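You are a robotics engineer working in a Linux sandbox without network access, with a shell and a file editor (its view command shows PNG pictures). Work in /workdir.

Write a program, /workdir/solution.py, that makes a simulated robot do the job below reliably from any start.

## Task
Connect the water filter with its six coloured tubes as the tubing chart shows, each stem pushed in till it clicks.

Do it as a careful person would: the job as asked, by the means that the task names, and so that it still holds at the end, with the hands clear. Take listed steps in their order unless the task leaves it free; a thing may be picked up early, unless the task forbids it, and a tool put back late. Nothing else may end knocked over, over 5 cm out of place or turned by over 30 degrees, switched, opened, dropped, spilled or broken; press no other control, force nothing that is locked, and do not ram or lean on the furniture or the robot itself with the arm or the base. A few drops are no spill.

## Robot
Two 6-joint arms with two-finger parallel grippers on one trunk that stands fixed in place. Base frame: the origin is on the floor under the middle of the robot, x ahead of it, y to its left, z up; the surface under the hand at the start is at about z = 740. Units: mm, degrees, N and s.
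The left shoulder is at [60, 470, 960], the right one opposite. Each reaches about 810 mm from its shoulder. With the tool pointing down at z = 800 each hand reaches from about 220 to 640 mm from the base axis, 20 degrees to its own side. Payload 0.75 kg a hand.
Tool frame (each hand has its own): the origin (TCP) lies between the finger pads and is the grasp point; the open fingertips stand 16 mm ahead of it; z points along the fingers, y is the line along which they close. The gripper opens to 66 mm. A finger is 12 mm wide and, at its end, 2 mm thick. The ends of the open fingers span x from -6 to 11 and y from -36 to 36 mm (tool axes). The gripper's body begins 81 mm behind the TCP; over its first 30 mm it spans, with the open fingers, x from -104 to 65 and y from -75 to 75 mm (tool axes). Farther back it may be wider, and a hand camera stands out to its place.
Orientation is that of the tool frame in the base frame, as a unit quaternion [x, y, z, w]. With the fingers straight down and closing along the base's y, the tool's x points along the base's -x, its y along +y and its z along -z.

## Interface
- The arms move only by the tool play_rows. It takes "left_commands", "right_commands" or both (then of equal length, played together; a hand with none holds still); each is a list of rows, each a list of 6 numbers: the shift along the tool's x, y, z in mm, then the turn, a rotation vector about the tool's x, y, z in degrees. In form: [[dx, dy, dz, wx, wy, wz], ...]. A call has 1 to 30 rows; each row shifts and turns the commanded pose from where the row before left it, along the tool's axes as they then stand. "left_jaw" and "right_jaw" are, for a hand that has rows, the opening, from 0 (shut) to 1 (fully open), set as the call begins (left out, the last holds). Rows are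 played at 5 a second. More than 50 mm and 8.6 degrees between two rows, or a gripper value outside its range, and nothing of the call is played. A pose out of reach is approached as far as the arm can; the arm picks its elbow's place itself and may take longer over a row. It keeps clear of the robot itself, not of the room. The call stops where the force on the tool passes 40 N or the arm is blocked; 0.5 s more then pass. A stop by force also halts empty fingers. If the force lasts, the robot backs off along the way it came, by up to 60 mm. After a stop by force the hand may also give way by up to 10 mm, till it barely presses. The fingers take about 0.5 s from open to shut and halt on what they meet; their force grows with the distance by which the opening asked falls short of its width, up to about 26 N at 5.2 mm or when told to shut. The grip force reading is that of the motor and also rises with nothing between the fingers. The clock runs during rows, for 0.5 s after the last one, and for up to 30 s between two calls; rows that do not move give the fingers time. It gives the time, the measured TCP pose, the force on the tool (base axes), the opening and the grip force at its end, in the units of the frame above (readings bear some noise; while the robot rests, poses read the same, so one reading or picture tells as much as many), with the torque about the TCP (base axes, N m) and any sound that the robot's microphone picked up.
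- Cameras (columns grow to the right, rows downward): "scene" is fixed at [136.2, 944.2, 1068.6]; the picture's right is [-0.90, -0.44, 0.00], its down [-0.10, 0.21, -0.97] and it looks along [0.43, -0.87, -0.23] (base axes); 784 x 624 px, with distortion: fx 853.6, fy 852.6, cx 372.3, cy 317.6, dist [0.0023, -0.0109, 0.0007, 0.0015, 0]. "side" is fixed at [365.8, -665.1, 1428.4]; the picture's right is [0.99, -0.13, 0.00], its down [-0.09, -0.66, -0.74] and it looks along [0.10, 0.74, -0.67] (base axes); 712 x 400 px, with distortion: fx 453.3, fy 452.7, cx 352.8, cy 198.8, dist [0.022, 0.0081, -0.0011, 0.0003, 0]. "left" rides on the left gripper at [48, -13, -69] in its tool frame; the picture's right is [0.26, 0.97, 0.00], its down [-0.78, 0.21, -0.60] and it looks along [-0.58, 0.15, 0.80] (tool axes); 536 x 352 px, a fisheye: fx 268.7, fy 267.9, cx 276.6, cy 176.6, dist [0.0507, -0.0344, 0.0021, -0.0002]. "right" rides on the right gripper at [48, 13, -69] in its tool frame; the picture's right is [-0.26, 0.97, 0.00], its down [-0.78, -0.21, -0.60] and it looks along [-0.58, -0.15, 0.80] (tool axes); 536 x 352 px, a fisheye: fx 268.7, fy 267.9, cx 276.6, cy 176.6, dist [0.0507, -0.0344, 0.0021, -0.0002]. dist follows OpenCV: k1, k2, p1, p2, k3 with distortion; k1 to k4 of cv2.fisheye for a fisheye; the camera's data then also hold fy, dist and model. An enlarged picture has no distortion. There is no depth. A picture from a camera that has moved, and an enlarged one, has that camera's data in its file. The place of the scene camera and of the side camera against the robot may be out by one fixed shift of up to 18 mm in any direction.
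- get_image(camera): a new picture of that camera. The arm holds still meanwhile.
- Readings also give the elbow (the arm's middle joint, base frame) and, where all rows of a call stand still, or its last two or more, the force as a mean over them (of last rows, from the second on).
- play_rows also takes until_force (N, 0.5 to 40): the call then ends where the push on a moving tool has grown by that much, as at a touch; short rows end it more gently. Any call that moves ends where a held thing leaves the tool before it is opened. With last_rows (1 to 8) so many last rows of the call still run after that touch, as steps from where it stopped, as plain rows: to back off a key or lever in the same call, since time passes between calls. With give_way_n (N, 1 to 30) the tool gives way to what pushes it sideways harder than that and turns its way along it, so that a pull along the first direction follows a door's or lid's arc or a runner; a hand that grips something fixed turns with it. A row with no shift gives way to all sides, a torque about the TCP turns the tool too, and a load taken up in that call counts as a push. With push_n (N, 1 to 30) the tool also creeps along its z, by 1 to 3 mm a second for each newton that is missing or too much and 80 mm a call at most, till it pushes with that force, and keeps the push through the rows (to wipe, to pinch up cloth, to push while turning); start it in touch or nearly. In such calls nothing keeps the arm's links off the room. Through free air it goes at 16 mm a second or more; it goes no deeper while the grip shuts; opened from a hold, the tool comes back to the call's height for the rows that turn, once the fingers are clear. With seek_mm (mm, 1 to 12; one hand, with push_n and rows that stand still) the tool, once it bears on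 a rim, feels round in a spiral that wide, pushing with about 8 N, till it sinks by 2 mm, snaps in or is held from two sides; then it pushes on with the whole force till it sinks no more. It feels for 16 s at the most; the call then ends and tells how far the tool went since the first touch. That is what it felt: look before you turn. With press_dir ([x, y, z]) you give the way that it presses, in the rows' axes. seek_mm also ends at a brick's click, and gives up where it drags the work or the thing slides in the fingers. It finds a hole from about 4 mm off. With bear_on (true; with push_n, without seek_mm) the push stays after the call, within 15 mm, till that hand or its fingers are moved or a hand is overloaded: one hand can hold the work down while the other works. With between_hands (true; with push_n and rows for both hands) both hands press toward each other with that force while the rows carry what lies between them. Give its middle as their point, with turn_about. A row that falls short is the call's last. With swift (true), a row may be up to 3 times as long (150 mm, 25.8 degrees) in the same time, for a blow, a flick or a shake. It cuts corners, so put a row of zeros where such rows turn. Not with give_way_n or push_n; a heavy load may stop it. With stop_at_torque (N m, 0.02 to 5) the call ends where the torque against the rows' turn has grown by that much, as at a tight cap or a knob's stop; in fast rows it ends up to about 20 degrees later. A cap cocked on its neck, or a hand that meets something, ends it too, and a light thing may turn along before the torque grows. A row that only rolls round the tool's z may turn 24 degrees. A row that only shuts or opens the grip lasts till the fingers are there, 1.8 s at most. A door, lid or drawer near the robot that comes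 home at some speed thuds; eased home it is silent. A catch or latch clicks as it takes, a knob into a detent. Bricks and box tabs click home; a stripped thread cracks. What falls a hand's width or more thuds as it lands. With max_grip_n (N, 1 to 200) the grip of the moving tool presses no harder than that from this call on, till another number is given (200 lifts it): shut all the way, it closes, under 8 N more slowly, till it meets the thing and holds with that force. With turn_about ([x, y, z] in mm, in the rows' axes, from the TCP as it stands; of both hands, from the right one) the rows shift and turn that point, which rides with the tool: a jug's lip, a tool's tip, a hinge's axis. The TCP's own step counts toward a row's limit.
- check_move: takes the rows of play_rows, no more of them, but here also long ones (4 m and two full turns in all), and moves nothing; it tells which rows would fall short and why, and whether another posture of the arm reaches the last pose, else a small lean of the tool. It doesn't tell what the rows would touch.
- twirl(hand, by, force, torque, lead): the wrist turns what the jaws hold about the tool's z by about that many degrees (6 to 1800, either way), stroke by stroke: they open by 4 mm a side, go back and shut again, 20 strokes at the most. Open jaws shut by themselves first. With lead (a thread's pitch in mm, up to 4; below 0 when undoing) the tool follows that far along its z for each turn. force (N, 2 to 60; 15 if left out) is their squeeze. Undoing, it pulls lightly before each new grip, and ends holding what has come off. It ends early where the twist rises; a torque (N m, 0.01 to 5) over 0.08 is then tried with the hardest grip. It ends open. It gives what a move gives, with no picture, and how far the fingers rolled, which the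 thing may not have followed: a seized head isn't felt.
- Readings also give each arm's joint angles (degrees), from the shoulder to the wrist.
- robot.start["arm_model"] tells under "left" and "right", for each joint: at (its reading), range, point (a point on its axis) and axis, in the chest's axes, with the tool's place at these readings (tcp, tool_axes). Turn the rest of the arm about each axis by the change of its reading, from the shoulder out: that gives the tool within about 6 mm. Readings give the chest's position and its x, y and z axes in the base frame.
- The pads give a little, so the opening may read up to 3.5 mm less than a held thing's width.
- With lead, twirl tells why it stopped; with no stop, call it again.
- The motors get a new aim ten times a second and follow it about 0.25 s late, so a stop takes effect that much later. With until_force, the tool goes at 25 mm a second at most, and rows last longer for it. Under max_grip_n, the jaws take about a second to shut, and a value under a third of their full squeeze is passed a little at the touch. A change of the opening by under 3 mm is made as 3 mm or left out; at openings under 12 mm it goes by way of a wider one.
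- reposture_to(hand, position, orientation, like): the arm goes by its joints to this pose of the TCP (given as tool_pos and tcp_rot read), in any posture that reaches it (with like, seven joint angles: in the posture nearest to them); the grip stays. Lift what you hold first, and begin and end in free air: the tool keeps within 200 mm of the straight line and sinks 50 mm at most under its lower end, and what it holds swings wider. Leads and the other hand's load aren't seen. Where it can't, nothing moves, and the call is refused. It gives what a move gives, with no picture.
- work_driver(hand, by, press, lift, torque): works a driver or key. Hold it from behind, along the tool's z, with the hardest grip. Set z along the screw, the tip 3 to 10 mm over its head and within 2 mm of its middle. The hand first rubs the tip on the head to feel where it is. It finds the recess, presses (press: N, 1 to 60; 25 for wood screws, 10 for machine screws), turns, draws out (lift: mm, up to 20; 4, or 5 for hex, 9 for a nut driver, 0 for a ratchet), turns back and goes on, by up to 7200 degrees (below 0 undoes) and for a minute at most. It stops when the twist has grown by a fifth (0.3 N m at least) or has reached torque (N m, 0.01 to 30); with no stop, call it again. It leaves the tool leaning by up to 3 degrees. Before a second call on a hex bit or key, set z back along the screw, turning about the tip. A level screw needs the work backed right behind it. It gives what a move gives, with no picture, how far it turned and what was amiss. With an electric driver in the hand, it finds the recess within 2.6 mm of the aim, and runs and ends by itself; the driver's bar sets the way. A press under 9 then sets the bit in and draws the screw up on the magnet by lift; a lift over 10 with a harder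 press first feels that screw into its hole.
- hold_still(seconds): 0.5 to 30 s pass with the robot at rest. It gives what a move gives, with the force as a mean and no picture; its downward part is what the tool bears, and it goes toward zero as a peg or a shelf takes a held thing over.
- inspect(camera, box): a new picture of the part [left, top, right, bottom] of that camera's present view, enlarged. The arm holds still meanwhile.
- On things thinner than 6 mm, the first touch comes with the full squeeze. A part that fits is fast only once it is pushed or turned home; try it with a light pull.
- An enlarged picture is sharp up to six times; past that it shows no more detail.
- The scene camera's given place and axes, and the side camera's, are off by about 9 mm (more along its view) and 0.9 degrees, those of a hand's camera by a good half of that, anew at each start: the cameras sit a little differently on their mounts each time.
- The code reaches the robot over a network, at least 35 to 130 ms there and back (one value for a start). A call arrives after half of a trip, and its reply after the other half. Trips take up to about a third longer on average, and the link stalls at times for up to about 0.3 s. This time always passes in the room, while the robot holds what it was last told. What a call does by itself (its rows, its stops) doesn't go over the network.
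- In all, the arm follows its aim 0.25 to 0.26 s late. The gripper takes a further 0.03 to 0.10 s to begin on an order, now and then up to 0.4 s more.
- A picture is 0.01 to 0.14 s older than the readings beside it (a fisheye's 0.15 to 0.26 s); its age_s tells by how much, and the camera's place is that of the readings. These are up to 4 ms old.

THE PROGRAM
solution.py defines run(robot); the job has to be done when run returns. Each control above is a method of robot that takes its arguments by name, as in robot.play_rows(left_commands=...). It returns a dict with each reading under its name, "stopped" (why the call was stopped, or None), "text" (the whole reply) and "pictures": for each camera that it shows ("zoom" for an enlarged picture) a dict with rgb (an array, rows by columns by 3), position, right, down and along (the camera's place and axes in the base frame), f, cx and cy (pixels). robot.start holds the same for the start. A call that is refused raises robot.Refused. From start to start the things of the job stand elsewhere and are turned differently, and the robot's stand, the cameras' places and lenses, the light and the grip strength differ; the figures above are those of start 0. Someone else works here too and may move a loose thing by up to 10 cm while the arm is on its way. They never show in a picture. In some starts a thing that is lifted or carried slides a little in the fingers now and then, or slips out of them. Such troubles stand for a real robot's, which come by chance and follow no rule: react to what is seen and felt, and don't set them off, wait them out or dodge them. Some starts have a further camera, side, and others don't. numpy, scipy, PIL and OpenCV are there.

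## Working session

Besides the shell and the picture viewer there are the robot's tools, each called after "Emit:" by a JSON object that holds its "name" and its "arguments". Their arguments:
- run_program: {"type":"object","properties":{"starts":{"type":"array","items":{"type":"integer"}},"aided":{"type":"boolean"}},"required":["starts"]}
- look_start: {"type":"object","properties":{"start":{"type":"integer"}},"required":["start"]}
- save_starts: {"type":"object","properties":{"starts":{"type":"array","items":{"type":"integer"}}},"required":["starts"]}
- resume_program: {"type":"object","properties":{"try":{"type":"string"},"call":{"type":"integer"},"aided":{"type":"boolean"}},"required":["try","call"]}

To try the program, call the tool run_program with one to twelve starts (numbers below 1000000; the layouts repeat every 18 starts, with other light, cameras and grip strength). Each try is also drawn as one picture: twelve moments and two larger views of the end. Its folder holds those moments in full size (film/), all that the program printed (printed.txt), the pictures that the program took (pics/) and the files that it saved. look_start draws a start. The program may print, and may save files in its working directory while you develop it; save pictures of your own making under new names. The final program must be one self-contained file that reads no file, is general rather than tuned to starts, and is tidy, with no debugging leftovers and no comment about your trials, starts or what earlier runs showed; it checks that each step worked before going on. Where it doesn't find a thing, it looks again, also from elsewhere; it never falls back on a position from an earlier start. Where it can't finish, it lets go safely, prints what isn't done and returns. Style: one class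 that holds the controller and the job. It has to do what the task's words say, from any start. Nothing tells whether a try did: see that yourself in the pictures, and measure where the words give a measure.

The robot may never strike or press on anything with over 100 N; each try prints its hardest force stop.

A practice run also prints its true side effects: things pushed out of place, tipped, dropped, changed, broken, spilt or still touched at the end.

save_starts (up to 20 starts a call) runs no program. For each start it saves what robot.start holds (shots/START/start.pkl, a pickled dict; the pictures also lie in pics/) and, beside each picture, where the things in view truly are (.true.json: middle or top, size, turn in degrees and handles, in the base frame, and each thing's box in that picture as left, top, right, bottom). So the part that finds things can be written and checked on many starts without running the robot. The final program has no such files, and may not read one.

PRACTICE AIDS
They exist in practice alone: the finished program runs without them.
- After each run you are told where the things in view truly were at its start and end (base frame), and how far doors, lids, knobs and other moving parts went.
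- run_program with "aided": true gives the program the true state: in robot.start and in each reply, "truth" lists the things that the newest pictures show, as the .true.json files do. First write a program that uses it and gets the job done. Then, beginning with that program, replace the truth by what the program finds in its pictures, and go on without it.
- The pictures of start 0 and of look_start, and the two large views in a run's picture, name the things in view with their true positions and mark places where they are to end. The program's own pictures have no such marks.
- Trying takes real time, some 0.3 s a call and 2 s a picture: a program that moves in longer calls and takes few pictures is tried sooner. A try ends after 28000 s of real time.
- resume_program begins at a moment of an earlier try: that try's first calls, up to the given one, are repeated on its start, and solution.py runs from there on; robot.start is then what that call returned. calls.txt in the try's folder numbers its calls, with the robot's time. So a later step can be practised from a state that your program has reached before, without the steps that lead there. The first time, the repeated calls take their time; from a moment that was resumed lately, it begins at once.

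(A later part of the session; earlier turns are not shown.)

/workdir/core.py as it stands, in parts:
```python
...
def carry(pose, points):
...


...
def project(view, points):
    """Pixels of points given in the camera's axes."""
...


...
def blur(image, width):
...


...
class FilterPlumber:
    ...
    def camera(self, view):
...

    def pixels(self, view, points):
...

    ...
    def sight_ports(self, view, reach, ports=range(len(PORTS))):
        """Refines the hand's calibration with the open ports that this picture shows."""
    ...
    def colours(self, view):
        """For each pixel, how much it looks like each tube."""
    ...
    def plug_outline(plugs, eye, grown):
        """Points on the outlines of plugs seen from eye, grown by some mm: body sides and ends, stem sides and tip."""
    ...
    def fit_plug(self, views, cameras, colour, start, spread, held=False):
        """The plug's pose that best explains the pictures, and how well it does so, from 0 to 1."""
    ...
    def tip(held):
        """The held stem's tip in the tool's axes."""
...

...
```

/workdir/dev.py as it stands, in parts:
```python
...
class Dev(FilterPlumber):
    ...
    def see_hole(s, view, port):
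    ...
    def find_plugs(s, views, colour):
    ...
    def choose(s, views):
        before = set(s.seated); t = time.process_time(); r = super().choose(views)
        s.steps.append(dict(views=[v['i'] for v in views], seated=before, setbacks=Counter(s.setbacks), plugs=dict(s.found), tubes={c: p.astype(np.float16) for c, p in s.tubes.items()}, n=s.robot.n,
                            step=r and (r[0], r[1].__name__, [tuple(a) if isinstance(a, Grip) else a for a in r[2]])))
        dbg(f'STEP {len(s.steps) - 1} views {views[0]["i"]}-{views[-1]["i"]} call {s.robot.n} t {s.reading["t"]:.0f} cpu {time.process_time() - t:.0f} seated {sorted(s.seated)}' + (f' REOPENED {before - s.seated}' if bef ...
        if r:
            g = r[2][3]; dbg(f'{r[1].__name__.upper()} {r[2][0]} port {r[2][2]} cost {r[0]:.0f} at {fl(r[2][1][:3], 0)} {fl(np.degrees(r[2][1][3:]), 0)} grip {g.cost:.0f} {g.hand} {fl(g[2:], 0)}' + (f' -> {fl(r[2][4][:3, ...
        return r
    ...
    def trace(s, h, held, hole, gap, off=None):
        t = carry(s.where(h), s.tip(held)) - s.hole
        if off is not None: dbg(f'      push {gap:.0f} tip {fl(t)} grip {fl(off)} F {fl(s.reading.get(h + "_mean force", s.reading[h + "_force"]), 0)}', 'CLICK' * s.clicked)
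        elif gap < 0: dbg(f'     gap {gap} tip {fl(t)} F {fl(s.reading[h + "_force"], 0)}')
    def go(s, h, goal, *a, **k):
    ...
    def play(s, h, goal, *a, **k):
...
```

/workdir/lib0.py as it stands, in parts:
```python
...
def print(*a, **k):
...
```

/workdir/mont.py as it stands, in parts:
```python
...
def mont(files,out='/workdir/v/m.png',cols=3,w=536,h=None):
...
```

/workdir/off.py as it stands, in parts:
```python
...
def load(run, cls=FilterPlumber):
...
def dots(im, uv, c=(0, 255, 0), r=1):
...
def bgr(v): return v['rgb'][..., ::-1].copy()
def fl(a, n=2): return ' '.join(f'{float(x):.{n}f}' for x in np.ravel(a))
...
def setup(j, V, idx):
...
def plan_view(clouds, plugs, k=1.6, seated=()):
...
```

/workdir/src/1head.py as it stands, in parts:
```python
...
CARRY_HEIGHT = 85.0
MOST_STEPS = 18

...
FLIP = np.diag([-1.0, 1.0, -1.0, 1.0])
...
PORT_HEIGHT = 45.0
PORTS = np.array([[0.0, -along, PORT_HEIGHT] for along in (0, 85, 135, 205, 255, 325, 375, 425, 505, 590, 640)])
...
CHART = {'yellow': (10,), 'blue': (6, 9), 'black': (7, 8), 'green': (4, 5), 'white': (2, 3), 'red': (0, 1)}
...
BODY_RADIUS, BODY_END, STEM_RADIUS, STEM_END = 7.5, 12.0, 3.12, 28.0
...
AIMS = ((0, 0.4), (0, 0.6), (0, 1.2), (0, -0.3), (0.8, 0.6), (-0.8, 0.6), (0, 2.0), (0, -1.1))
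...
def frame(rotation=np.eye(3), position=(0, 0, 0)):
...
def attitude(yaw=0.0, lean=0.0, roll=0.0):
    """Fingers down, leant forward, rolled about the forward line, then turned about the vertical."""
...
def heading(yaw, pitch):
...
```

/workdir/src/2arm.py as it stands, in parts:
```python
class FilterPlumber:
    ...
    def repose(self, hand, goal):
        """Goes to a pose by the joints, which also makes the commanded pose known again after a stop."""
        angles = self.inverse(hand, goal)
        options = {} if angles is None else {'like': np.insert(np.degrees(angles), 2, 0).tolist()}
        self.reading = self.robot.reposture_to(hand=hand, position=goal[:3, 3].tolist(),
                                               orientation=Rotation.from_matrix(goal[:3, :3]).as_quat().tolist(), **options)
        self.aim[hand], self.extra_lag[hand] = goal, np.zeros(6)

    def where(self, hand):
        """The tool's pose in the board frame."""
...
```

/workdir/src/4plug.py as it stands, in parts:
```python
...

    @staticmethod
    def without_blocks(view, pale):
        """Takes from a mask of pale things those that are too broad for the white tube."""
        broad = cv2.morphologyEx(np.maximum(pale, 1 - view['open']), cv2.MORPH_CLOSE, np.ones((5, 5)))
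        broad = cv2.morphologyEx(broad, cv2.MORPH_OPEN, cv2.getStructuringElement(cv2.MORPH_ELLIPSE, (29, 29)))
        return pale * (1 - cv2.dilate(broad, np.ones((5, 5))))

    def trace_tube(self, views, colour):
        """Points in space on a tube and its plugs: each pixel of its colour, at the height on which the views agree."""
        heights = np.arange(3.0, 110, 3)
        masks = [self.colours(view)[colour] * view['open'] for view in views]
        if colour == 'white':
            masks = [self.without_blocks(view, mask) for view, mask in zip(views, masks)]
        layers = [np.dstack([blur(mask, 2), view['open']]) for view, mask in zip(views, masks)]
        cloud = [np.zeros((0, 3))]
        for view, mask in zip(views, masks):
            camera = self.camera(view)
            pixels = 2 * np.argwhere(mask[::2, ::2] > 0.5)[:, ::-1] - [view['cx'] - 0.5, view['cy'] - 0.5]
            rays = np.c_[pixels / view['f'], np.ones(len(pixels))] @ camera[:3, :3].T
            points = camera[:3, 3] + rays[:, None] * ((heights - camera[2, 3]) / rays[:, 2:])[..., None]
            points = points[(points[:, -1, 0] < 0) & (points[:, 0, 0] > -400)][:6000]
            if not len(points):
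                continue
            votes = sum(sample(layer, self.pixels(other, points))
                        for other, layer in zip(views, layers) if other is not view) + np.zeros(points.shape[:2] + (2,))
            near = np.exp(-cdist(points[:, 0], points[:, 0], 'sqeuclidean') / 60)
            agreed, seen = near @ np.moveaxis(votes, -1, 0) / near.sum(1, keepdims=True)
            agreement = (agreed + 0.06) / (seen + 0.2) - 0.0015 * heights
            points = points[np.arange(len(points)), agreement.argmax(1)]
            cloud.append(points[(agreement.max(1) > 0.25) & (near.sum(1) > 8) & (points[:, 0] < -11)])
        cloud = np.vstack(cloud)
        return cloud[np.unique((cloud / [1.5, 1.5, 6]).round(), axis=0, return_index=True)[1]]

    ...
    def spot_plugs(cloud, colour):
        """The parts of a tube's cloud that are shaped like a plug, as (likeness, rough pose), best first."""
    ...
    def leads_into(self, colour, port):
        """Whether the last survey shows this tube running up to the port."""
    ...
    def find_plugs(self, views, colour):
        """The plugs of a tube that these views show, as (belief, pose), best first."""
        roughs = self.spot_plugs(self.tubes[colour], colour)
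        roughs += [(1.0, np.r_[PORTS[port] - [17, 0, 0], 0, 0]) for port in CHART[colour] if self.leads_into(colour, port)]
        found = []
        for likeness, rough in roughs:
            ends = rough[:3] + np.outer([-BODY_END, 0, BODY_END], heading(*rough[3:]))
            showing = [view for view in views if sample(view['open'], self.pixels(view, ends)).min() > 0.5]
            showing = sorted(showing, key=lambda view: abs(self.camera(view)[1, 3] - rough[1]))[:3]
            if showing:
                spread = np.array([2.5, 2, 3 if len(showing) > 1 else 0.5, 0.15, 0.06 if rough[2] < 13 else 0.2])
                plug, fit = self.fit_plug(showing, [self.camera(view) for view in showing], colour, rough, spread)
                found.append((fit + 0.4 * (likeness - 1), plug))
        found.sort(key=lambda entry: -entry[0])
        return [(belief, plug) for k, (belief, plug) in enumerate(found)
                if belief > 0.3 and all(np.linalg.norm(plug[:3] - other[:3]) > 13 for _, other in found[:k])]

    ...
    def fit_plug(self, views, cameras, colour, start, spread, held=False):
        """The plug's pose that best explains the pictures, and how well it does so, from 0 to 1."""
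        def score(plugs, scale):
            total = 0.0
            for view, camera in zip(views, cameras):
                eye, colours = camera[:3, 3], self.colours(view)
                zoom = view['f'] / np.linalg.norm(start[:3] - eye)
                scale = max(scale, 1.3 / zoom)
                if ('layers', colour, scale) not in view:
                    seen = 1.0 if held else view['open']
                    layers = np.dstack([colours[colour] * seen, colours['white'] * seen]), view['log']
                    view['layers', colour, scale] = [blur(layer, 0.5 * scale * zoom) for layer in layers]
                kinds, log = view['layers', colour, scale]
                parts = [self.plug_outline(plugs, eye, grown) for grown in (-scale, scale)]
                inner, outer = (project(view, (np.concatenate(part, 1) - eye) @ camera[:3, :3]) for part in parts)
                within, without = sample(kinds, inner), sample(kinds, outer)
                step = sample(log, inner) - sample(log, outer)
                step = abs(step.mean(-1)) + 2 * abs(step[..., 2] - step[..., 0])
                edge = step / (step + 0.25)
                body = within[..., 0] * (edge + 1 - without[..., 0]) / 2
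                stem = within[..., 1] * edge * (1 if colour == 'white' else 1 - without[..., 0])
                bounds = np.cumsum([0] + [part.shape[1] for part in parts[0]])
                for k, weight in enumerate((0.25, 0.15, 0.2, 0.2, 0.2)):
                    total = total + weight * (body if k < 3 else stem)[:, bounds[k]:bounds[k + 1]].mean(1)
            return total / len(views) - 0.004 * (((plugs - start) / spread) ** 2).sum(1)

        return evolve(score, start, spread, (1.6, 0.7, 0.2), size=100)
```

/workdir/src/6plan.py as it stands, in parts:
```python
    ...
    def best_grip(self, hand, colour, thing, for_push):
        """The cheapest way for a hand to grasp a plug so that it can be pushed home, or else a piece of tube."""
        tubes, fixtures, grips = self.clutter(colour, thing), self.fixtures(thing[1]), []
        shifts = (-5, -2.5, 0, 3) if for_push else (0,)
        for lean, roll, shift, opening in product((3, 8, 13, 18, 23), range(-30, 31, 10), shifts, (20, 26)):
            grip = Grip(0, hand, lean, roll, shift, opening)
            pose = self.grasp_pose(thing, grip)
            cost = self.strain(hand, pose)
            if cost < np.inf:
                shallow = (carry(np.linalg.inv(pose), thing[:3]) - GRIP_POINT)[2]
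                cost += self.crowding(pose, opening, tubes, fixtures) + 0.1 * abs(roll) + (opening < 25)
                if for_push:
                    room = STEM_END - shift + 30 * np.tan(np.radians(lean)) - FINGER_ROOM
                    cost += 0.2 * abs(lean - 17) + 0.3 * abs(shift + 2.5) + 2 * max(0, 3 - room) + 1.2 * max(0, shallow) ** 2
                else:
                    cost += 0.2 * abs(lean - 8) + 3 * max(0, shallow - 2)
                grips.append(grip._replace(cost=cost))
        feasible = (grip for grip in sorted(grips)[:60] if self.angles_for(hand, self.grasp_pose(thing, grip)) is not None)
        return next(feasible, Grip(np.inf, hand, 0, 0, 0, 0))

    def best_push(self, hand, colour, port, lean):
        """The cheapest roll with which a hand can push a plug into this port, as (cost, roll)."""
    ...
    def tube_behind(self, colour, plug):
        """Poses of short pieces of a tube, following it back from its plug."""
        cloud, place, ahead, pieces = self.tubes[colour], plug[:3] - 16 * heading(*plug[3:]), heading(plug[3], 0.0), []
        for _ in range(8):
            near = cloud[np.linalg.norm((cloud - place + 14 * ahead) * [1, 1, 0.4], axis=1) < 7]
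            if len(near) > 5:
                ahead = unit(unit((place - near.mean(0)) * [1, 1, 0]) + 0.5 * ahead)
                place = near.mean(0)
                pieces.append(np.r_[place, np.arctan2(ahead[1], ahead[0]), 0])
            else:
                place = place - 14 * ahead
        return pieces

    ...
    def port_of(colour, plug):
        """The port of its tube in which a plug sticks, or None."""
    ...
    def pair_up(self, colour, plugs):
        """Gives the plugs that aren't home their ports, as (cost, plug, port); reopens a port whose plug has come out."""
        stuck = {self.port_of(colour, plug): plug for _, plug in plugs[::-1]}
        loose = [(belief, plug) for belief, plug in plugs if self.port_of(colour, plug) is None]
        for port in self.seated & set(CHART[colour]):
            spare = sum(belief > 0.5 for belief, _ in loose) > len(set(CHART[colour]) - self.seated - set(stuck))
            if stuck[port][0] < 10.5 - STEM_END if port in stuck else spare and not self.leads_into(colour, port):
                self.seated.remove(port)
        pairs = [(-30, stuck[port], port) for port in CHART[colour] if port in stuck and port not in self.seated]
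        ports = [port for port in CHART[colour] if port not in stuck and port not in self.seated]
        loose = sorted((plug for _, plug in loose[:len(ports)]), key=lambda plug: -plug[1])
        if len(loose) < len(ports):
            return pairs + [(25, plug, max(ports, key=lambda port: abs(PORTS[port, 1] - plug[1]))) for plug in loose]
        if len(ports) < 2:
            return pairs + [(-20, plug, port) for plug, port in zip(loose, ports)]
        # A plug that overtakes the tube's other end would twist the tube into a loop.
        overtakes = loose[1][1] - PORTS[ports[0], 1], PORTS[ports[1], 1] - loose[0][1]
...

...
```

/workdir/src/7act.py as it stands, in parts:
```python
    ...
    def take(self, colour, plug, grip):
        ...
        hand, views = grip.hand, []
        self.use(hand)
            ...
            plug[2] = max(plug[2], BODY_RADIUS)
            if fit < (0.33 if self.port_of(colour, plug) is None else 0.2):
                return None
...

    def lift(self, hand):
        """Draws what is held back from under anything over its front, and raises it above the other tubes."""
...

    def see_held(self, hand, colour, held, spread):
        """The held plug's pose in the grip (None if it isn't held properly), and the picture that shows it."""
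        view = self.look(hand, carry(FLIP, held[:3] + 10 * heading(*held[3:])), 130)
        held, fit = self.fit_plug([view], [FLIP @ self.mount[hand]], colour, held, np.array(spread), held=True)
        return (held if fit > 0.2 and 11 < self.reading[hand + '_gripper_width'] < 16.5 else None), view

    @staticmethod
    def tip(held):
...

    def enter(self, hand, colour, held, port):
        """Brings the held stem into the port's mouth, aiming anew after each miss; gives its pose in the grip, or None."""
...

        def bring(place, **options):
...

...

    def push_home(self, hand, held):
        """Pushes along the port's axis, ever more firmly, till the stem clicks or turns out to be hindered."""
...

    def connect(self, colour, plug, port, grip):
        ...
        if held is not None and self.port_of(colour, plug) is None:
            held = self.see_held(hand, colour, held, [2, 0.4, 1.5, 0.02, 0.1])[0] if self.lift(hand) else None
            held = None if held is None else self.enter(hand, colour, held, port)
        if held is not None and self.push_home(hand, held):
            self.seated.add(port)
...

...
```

View /workdir/v/m.png

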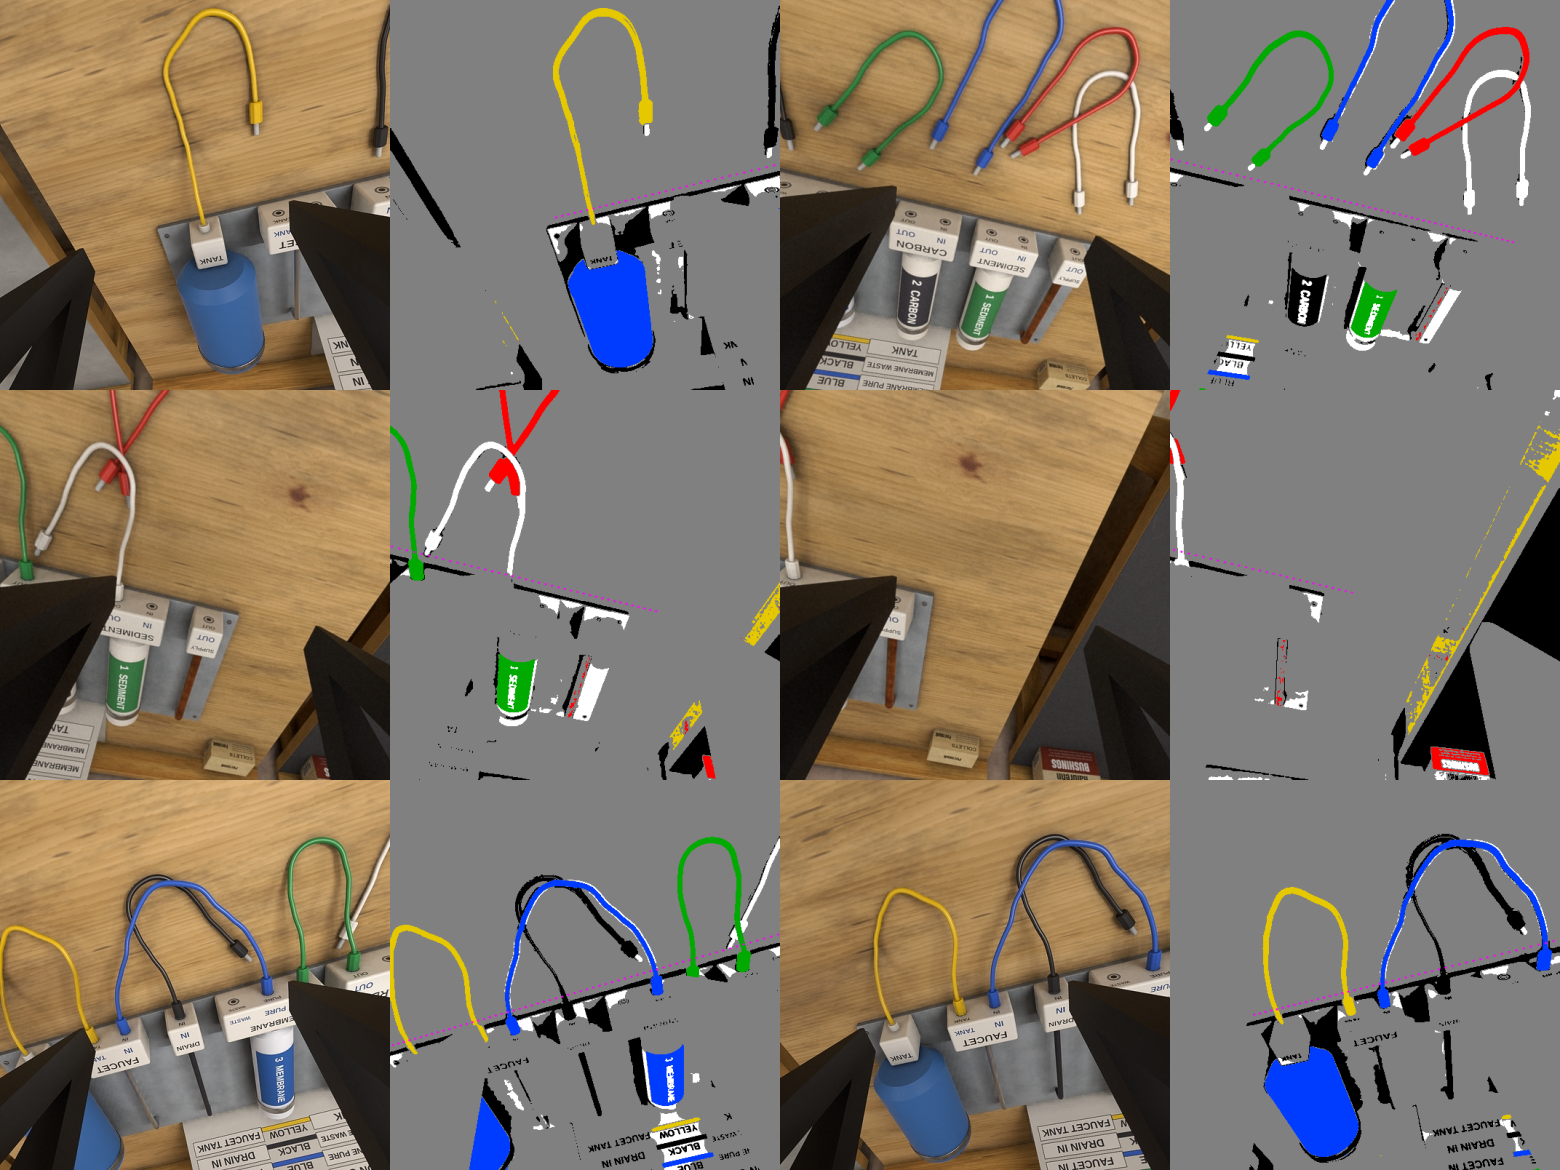

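```bash
cd /workdir; cat > t23.py <<'E'
from off import *
import sys
ims=[]
for run in sorted(glob.glob('runs/02[2-4]_start*')):
    try: j,V=load(run)
    except Exception as e: continue
    for i,m in enumerate(V.meta):
        F=[f for f in m.get('fits',[]) if f['held'] and f['colour']=='white']
        if F and len(ims)<24 and (F[0]['spread'][0]>1.5 or len(ims)%8==0):
            v=setup(j,V,[i])[0]; red,green,blue=np.moveaxis(blur(v['log'],.8)-j.wood[v['hand']],-1,0)
            im=bgr(v); f=F[0]; cam=f['camera']; dots(im, project(v, carry(np.linalg.inv(cam), np.concatenate(j.plug_outline(f['plug'][None], cam[:3, 3], 0), 1))), (255, 0, 255),2)
            dots(im, project(v, carry(np.linalg.inv(cam), np.concatenate(j.plug_outline(f['start'][None], cam[:3, 3], 0), 1))), (0,255, 255),2)
            cv2.putText(im,f"{run[5:]} {i} {f['fit']:.2f}",(5,30),0,1,(0,255,255),2)
            g=lambda a:cv2.cvtColor((np.clip(a,0,1)*255).astype(np.uint8),cv2.COLOR_GRAY2BGR)
            ims+=[im,g(j.colours(v)['white']),g((blue-green)/.5),g(((red+green+blue)/3+2)/2.5)]
            print(run,i,fl(f['start'][:3]),fl(np.degrees(f['start'][3:])),'->',fl(f['plug'][:3]),fl(np.degrees(f['plug'][3:])))
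mont(ims,cols=8,w=195)
E
python3 t23.py
```

```text
runs/022_start2 38 0.89 0.00 -10.98 0.00 -16.55 -> 1.38 0.08 -11.72 -0.77 -17.17
runs/022_start3 38 -1.10 0.00 -12.10 0.00 -16.26 -> -1.98 0.10 -10.21 0.05 -15.35
runs/022_start3 39 -1.98 0.10 -10.21 0.05 -15.35 -> -2.15 -0.05 -9.39 -0.03 -15.83
runs/022_start4 38 -1.39 0.00 -11.47 0.00 -16.30 -> 0.75 0.38 -11.21 -0.95 -15.16
runs/022_start4 39 0.75 0.38 -11.21 -0.95 -15.16 -> 1.09 0.28 -11.01 -0.88 -16.06
runs/023_start4 94 -3.86 0.00 -14.61 0.00 -20.50 -> -3.70 0.17 -14.46 -0.15 -20.41
```

View /workdir/v/m.png

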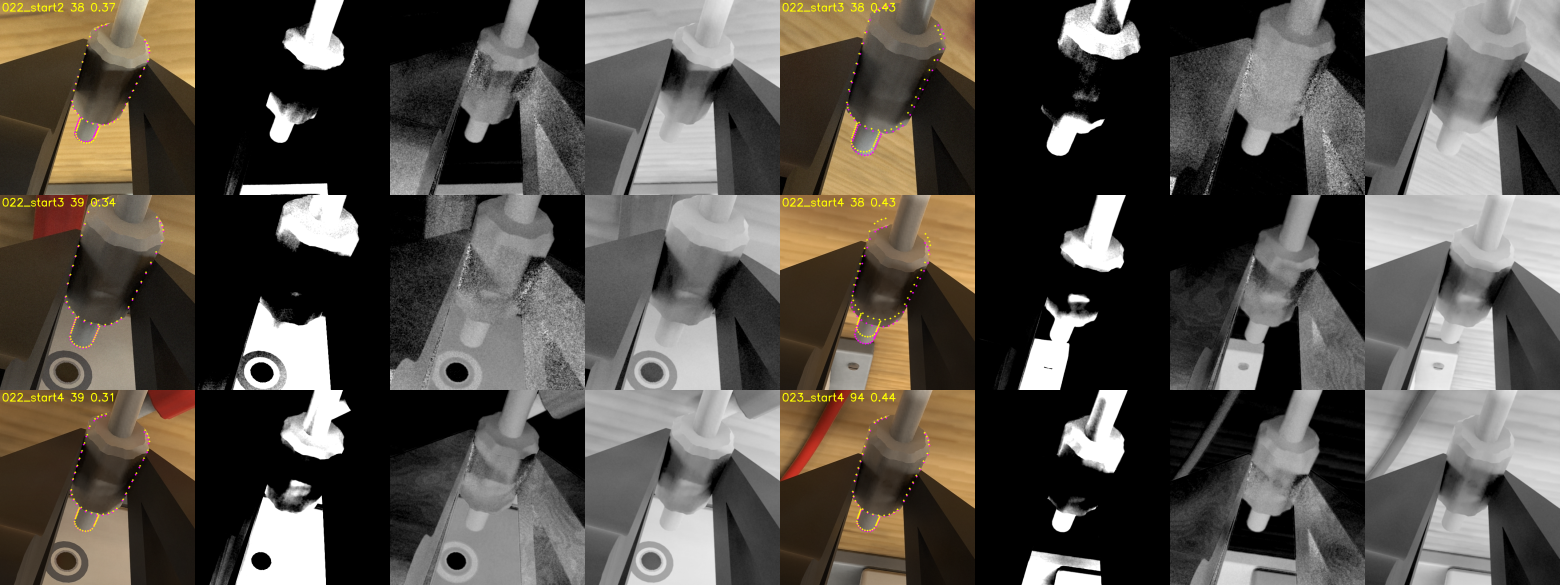

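```bash
cd /workdir; cat > t23.py <<'E'
from off import *
import sys
ims=[]
for run in sorted(glob.glob('runs/02[2-4]_start*')):
    try: j,V=load(run)
    except Exception as e: continue
    for i,m in enumerate(V.meta):
        F=[f for f in m.get('fits',[]) if f['held'] and f['colour']=='white']
        if F:
            f=F[0]; cam=f['camera']; out=[]
            for sh in (.45,.9,1.4):
                v=setup(j,V,[i])[0]; v['shade']=sh; p,q=j.fit_plug([v],[cam],'white',f['start'],f['spread'],True); out.append(f'{fl(j.tip(p),1)} {np.degrees(p[4]):.0f} q {q:.2f}')
            print(run[5:],i,fl(j.tip(f['start']),1),'|',' | '.join(out))
            if '024' in run:
                im=bgr(v); dots(im, project(v, carry(np.linalg.inv(cam), np.concatenate(j.plug_outline(p[None], cam[:3, 3], 0), 1))), (255, 0, 255),2); ims.append(im)
mont(ims,cols=5,w=300)
E
python3 t23.py
```

```text
022_start2 38 -27.7 0.0 19.0 | -28.1 -0.3 20.0 -17 q 0.37 | -28.4 -0.3 19.8 -15 q 0.44 | -28.1 -0.2 19.7 -16 q 0.44
022_start2 39 -28.1 -0.3 20.0 | -28.6 -0.3 19.8 -15 q 0.32 | -28.2 -0.5 19.5 -16 q 0.34 | -28.3 -0.5 19.6 -16 q 0.35
022_start2 40 -28.6 -0.3 19.8 | -28.7 -0.3 19.9 -15 q 0.33 | -28.4 -0.3 19.6 -16 q 0.33 | -28.5 -0.4 19.6 -15 q 0.33
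022_start2 41 -28.7 -0.3 19.9 | -28.8 -0.2 20.1 -16 q 0.35 | -28.7 -0.3 19.6 -15 q 0.35 | -29.0 -0.2 20.1 -14 q 0.35
022_start3 38 -25.8 0.0 19.9 | -25.0 0.1 17.6 -15 q 0.43 | -26.3 0.3 19.0 -13 q 0.42 | -25.2 0.0 17.8 -15 q 0.46
022_start3 39 -25.0 0.1 17.6 | -24.8 -0.1 17.0 -16 q 0.34 | -25.1 0.0 17.6 -15 q 0.37 | -24.9 -0.0 17.4 -15 q 0.38
022_start3 40 -24.8 -0.1 17.0 | -24.5 -0.0 16.8 -17 q 0.36 | -24.8 -0.0 16.9 -15 q 0.39 | -24.7 -0.0 17.0 -15 q 0.42
022_start3 41 -24.5 -0.0 16.8 | -24.3 0.0 16.9 -18 q 0.40 | -24.3 0.0 16.8 -17 q 0.43 | -24.3 -0.1 16.9 -17 q 0.45
022_start3 42 -24.3 0.0 16.9 | -24.1 -0.0 16.7 -21 q 0.39 | -24.5 0.0 17.2 -18 q 0.42 | -23.9 -0.1 16.5 -18 q 0.47
022_start3 43 -24.1 -0.0 16.7 | -24.1 0.0 16.9 -22 q 0.36 | -24.0 -0.0 16.7 -22 q 0.38 | -23.7 -0.2 16.5 -19 q 0.39
022_start4 38 -25.5 0.0 19.3 | -27.8 -0.1 18.5 -15 q 0.43 | -27.3 -0.1 18.1 -16 q 0.41 | -28.8 0.1 19.8 -15 q 0.42
022_start4 39 -27.8 -0.1 18.5 | -28.0 -0.1 18.8 -16 q 0.31 | -27.8 -0.2 18.6 -15 q 0.35 | -28.0 -0.1 18.8 -15 q 0.36
022_start4 40 -28.0 -0.1 18.8 | -27.7 -0.2 18.1 -15 q 0.30 | -27.8 -0.1 18.5 -15 q 0.34 | -27.9 -0.1 18.5 -15 q 0.35
022_start4 41 -27.7 -0.2 18.1 | -27.2 -0.1 18.1 -17 q 0.37 | -27.6 -0.1 18.4 -15 q 0.43 | -27.6 -0.0 18.4 -16 q 0.43
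023_start4 94 -22.4 0.0 24.4 | -22.5 0.1 24.2 -20 q 0.44 | -22.7 0.1 24.4 -20 q 0.48 | -22.7 0.1 24.4 -20 q 0.51
023_start4 95 -22.5 0.1 24.2 | -22.5 0.1 23.8 -19 q 0.42 | -22.5 0.0 23.7 -19 q 0.43 | -22.6 0.0 23.8 -19 q 0.45
023_start4 96 -22.5 0.1 23.8 | -22.5 -0.2 23.7 -20 q 0.33 | -22.7 -0.0 24.0 -19 q 0.41 | -22.6 -0.1 24.0 -20 q 0.42
023_start4 97 -22.5 -0.2 23.7 | -22.2 0.0 23.3 -21 q 0.30 | -22.2 -0.0 23.4 -20 q 0.40 | -22.0 -0.1 23.2 -20 q 0.43
023_start4 98 -22.2 0.0 23.3 | -22.9 0.1 24.6 -24 q 0.26 | -22.1 -0.1 23.1 -21 q 0.38 | -22.1 -0.1 23.4 -21 q 0.41
023_start4 102 -27.3 0.0 20.6 | -26.9 0.6 20.1 -22 q 0.44 | -27.5 0.7 20.9 -22 q 0.47 | -27.6 0.7 21.1 -22 q 0.56
023_start4 103 -26.9 0.6 20.1 | -27.0 0.5 20.2 -22 q 0.33 | -27.4 0.5 20.8 -21 q 0.31 | -26.7 0.5 19.9 -22 q 0.35
023_start4 104 -27.0 0.5 20.2 | -27.6 0.4 19.2 -19 q 0.26 | -27.4 0.3 19.0 -19 q 0.27 | -27.3 0.3 19.2 -19 q 0.27
024_start0 124 -26.5 0.0 18.5 | -29.6 0.4 13.0 -3 q 0.21 | -27.9 -0.7 15.1 -8 q 0.30 | -27.8 -0.7 14.9 -8 q 0.31
024_start0 125 -29.6 0.4 13.0 | -27.8 0.0 18.9 -12 q 0.45 | -27.8 0.0 18.8 -12 q 0.46 | -27.8 0.0 18.8 -11 q 0.47
024_start0 135 -28.9 0.0 19.9 | -30.3 0.3 18.5 -14 q 0.47 | -30.4 0.4 18.8 -13 q 0.47 | -30.7 0.4 19.0 -13 q 0.49
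024_start0 136 -30.3 0.3 18.5 | -30.3 0.3 18.3 -13 q 0.36 | -30.5 0.3 18.6 -13 q 0.37 | -30.1 0.2 18.0 -13 q 0.38
```

View /workdir/v/m.png

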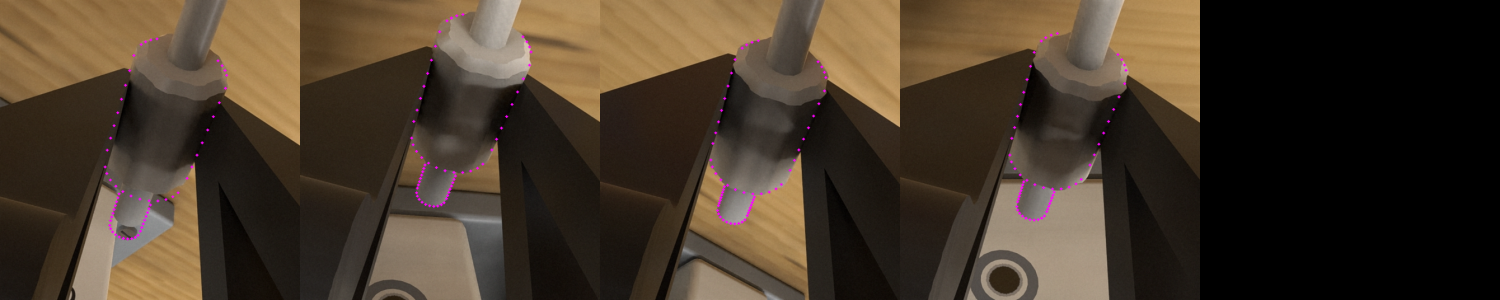

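```bash
cd /workdir; python3 - <<'E'
def sub(f,a,b):
    s=open(f).read(); assert s.count(a)==1,(f,a,s.count(a)); open(f,'w').write(s.replace(a,b))
sub('src/1head.py','MOST_STEPS = 18','MOST_STEPS = 36')
f='src/4plug.py'
sub(f,'''    @staticmethod
    def without_blocks(view, pale):
        """Takes from a mask of pale things those that are too broad for the white tube."""
        broad = cv2.morphologyEx(np.maximum(pale, 1 - view['open']), cv2.MORPH_CLOSE, np.ones((5, 5)))
        broad = cv2.morphologyEx(broad, cv2.MORPH_OPEN, cv2.getStructuringElement(cv2.MORPH_ELLIPSE, (29, 29)))
        return pale * (1 - cv2.dilate(broad, np.ones((5, 5))))
''','''    def tube_mask(self, view, colour):
        """The pixels of a tube's colour; for black and white, without the board and the blue tube's fringe."""
        mask = self.colours(view)[colour] * view['open']
        if colour in ('black', 'white'):
            mask *= 1 - cv2.dilate(self.colours(view)['blue'], np.ones((11, 11)))
            middle = self.camera(view)[1, 3]
            board = [[x, middle + aside, 0] for x, aside in ((-8, -450), (-8, 450), (400, 450), (400, -450))]
            cv2.fillPoly(mask, [np.clip(self.pixels(view, board), -9000, 9000).astype(np.int32)], 0)
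        return mask
''')
sub(f,'''        masks = [self.colours(view)[colour] * view['open'] for view in views]
        if colour == 'white':
            masks = [self.without_blocks(view, mask) for view, mask in zip(views, masks)]
''','''        masks = [self.tube_mask(view, colour) for view in views]
''')
sub(f,'''        roughs = self.spot_plugs(self.tubes[colour], colour)
        roughs += [(1.0, np.r_[PORTS[port] - [17, 0, 0], 0, 0]) for port in CHART[colour] if self.leads_into(colour, port)]
        found = []
''','''        stuck = {port: np.r_[PORTS[port] - [17, 0, 0], 0, 0] for port in CHART[colour] if self.leads_into(colour, port)}
        roughs = [(likeness, rough) for likeness, rough in self.spot_plugs(self.tubes[colour], colour)
                  if all(np.linalg.norm(rough[:3] - plug[:3]) > 25 for plug in stuck.values())]
        roughs += [(1.0, plug) for port, plug in stuck.items() if port not in self.seated]
        found = []
''')
sub(f,'''        """The plug's pose that best explains the pictures, and how well it does so, from 0 to 1."""
''','''        """The plug's pose that best explains the pictures, and how well it does so, from 0 to 1."""
        weights = 0.25, 0.15, 0.2, 0.2, 0.2
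        if not held and self.port_of(colour, start) is not None:
            weights, spread = (0.45, 0.3, 0.25), np.array([3, 0.7, 0.4, 0.02, 0.02])

''')
sub(f,"enumerate((0.25, 0.15, 0.2, 0.2, 0.2))","enumerate(weights)")
f='src/6plan.py'
sub(f,"if stuck[port][0] < 10.5 - STEM_END if port in stuck else spare and not self.leads_into(colour, port):","if spare and not self.leads_into(colour, port):")
sub(f,"pieces.append(np.r_[place, np.arctan2(ahead[1], ahead[0]), 0])","pieces.append(np.r_[place[:2], max(3, place[2] - 9), np.arctan2(ahead[1], ahead[0]), 0])")
sub(f,"2 * max(0, 3 - room)","2 * max(0, 5 - room)")
f='src/7act.py'
sub(f,"if fit < (0.33 if self.port_of(colour, plug) is None else 0.2):","if fit < 0.33:")
s=open(f).read()
a=s.index('    def see_held'); b=s.index('    @staticmethod\n    def tip')
s=s[:a]+'''    def see_held(self, hand, colour, held, spread):
        """The held plug's pose in the grip, how well that fits, and the picture that shows it."""
        view = self.look(hand, carry(FLIP, held[:3] + 10 * heading(*held[3:])), 130, 1.4 if colour == 'white' else 0.45)
        held, fit = self.fit_plug([view], [FLIP @ self.mount[hand]], colour, held, np.array(spread), held=True)
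        return held, fit * (11 < self.reading[hand + '_gripper_width'] < 16.5), view

'''+s[b:]
a=s.index('    def enter'); b=s.index('    def push_home')
s=s[:a]+'''    def bring(self, hand, held, roll, place, **options):
        """Moves the held stem's tip to a place, with the stem parallel to the ports."""
        rotation = attitude(0, -np.degrees(held[4]), roll)
        return self.go(hand, frame(rotation, place - rotation @ self.tip(held)), **options)

    def line_up(self, hand, colour, held, roll, port):
        """Holds the stem before the port till two looks agree on its pose; gives that pose and the hole, or None."""
        for look in range(3):
            if not (self.bring(hand, held, roll, PORTS[port] + [-38, 0, 3], step=10)
                    and self.bring(hand, held, roll, PORTS[port] + [-30, 0, 0], least=1)):
                return None
            before = self.tip(held)
            held, fit, view = self.see_held(hand, colour, held, [1 + look / 2, 0.3, 1 + look / 2, 0.02, 0.06])
            if fit == 0 or not -3 < -np.degrees(held[4]) < 35:
                return None
            hole = self.see_hole(view, port)
            if hole is None:
                self.sight_ports(self.look(hand, carry(np.linalg.inv(self.where(hand)), PORTS[port]), 130), 10, [port])
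            elif fit > 0.2 and np.linalg.norm(self.tip(held) - before) < 2.5:
                return held, hole
        return None

    def enter(self, hand, colour, held, port):
        """Brings the held stem into the port's mouth, aiming anew after each miss; gives its pose in the grip, or None."""
        seen, fit, _ = self.see_held(hand, colour, held, [2, 0.4, 1.5, 0.02, 0.1])
        held = seen if fit > 0.33 else held
        roll, early = self.best_push(hand, colour, port, -np.degrees(held[4]))[1], 0.0
        if fit == 0 or not self.bring(hand, held, roll, PORTS[port] + [-50, 0, CARRY_HEIGHT - PORT_HEIGHT], step=15):
            return None
        for attempt, (aside, above) in enumerate(AIMS):
            lined_up = self.line_up(hand, colour, held, roll, port)
            if lined_up is None:
                return None
            held, hole = lined_up
            for gap in (23, 16, 10, 4, -1, -5, -8):
                if gap == -8 and self.depth(hand, held) < 2.2 - early:
                    break
                place = hole + [-gap, aside, above + 0.6 * early]
                if not self.bring(hand, held, roll, place, least=1, push=np.zeros(3) if gap < 0 else None):
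                    return None
                self.trace(hand, held, hole, gap)
                if gap == 16 and attempt == 0:
                    nearer = self.see_hole(self.look(hand, self.tip(held), 130), port)
                    hole = hole if nearer is None else nearer
            depth = self.depth(hand, held)
            if depth > 5 - early:
                return held
            # A stem that meets the face early is farther from the camera, and so lower, than it looked.
            early = np.clip(0.6 - depth, 0, 1.5)
            if not self.go(hand, frame(position=(-14, 0, 0)) @ self.where(hand)) or depth < -4 and attempt:
                return None
        return None

'''+s[b:]
open(f,'w').write(s)
sub(f,'''            held = self.see_held(hand, colour, held, [2, 0.4, 1.5, 0.02, 0.1])[0] if self.lift(hand) else None
            held = None if held is None else self.enter(hand, colour, held, port)
''','''            held = self.enter(hand, colour, held, port) if self.lift(hand) else None
''')
sub('src/2arm.py','''        self.reading = self.robot.reposture_to(hand=hand, position=goal[:3, 3].tolist(),
                                               orientation=Rotation.from_matrix(goal[:3, :3]).as_quat().tolist(), **options)
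        self.aim[hand], self.extra_lag[hand] = goal, np.zeros(6)
''','''        orientation = Rotation.from_matrix(goal[:3, :3]).as_quat().tolist()
        try:
            self.reading = self.robot.reposture_to(hand=hand, position=goal[:3, 3].tolist(), orientation=orientation, **options)
            self.aim[hand], self.extra_lag[hand] = goal, np.zeros(6)
        except self.robot.Refused:
            self.play(hand, goal)
''')
sub('dev.py',"elif gap < 0: dbg","elif gap < 5: dbg")
E
cat > t19.py <<'E'
# t19.py run step... : redo perception + choice on logged surveys
from off import *
import sys
ims=[]; j,V=load(sys.argv[1])
for k in sys.argv[2:]:
    s=V.D['steps'][int(k)]; views=setup(j,V,s['views']); j.seated=set(s['seated']); j.setbacks=Counter(s['setbacks'])
    t=time.time(); j.tubes=C={c:j.trace_tube(views,c) for c in CHART}; t1=time.time(); P={c:type(j).find_plugs(j,views,c) for c in CHART}; t2=time.time()
    j.find_plugs=lambda v,c:P[c]
    st=j.choose(views); print(k,'time',fl([t1-t,t2-t1,time.time()-t2],1), st and (fl(st[0],0), st[1].__name__, st[2][0], fl(st[2][1],0), st[2][2], fl(st[2][3][0],0), st[2][3][1:], [fl(g[:3,3],0) for g in st[2][4:]]))
    im=plan_view(C,P,1.1,j.seated)[:430]; cv2.putText(im,k,(5,420),0,.7,(0,255,255),2); ims.append(im)
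mont(ims,cols=2,w=780)
E
./mk.sh e0.py; python3 t19.py runs/024_start0 0 7 14 17; cp v/m.png v/a.png;  python3 t19.py runs/024_start1 4 15; python3 -c "
from mont import *
mont(['v/a.png','v/m.png'],cols=1,w=1400)"
```

```text
0 time 0.9 6.7 0.1 ('-18', 'connect', 'yellow', '-131 -651 8 -0 -0', 10, '2', ('right', 18, 0, -2.5, 26), [])
7 time 0.6 6.0 0.2 ('11', 'connect', 'blue', '-155 -581 7 -0 -0', 9, '1', ('right', 18, 0, -2.5, 26), [])
14 time 0.5 3.9 0.5 ('51', 'connect', 'white', '-33 -224 12 -0 -0', 3, '1', ('left', 18, 0, -2.5, 26), [])
17 time 0.6 4.4 0.1 ('38', 'connect', 'black', '-64 -403 18 1 -0', 7, '9', ('right', 23, 20, -2.5, 26), [])
4 time 0.7 6.2 0.1 ('10', 'connect', 'blue', '-13 -376 45 0 -0', 6, '6', ('right', 18, 30, -2.5, 26), [])
15 time 0.6 4.7 0.2 ('25', 'connect', 'blue', '-13 -376 45 0 -0', 6, '6', ('right', 18, 30, -2.5, 26), [])
```

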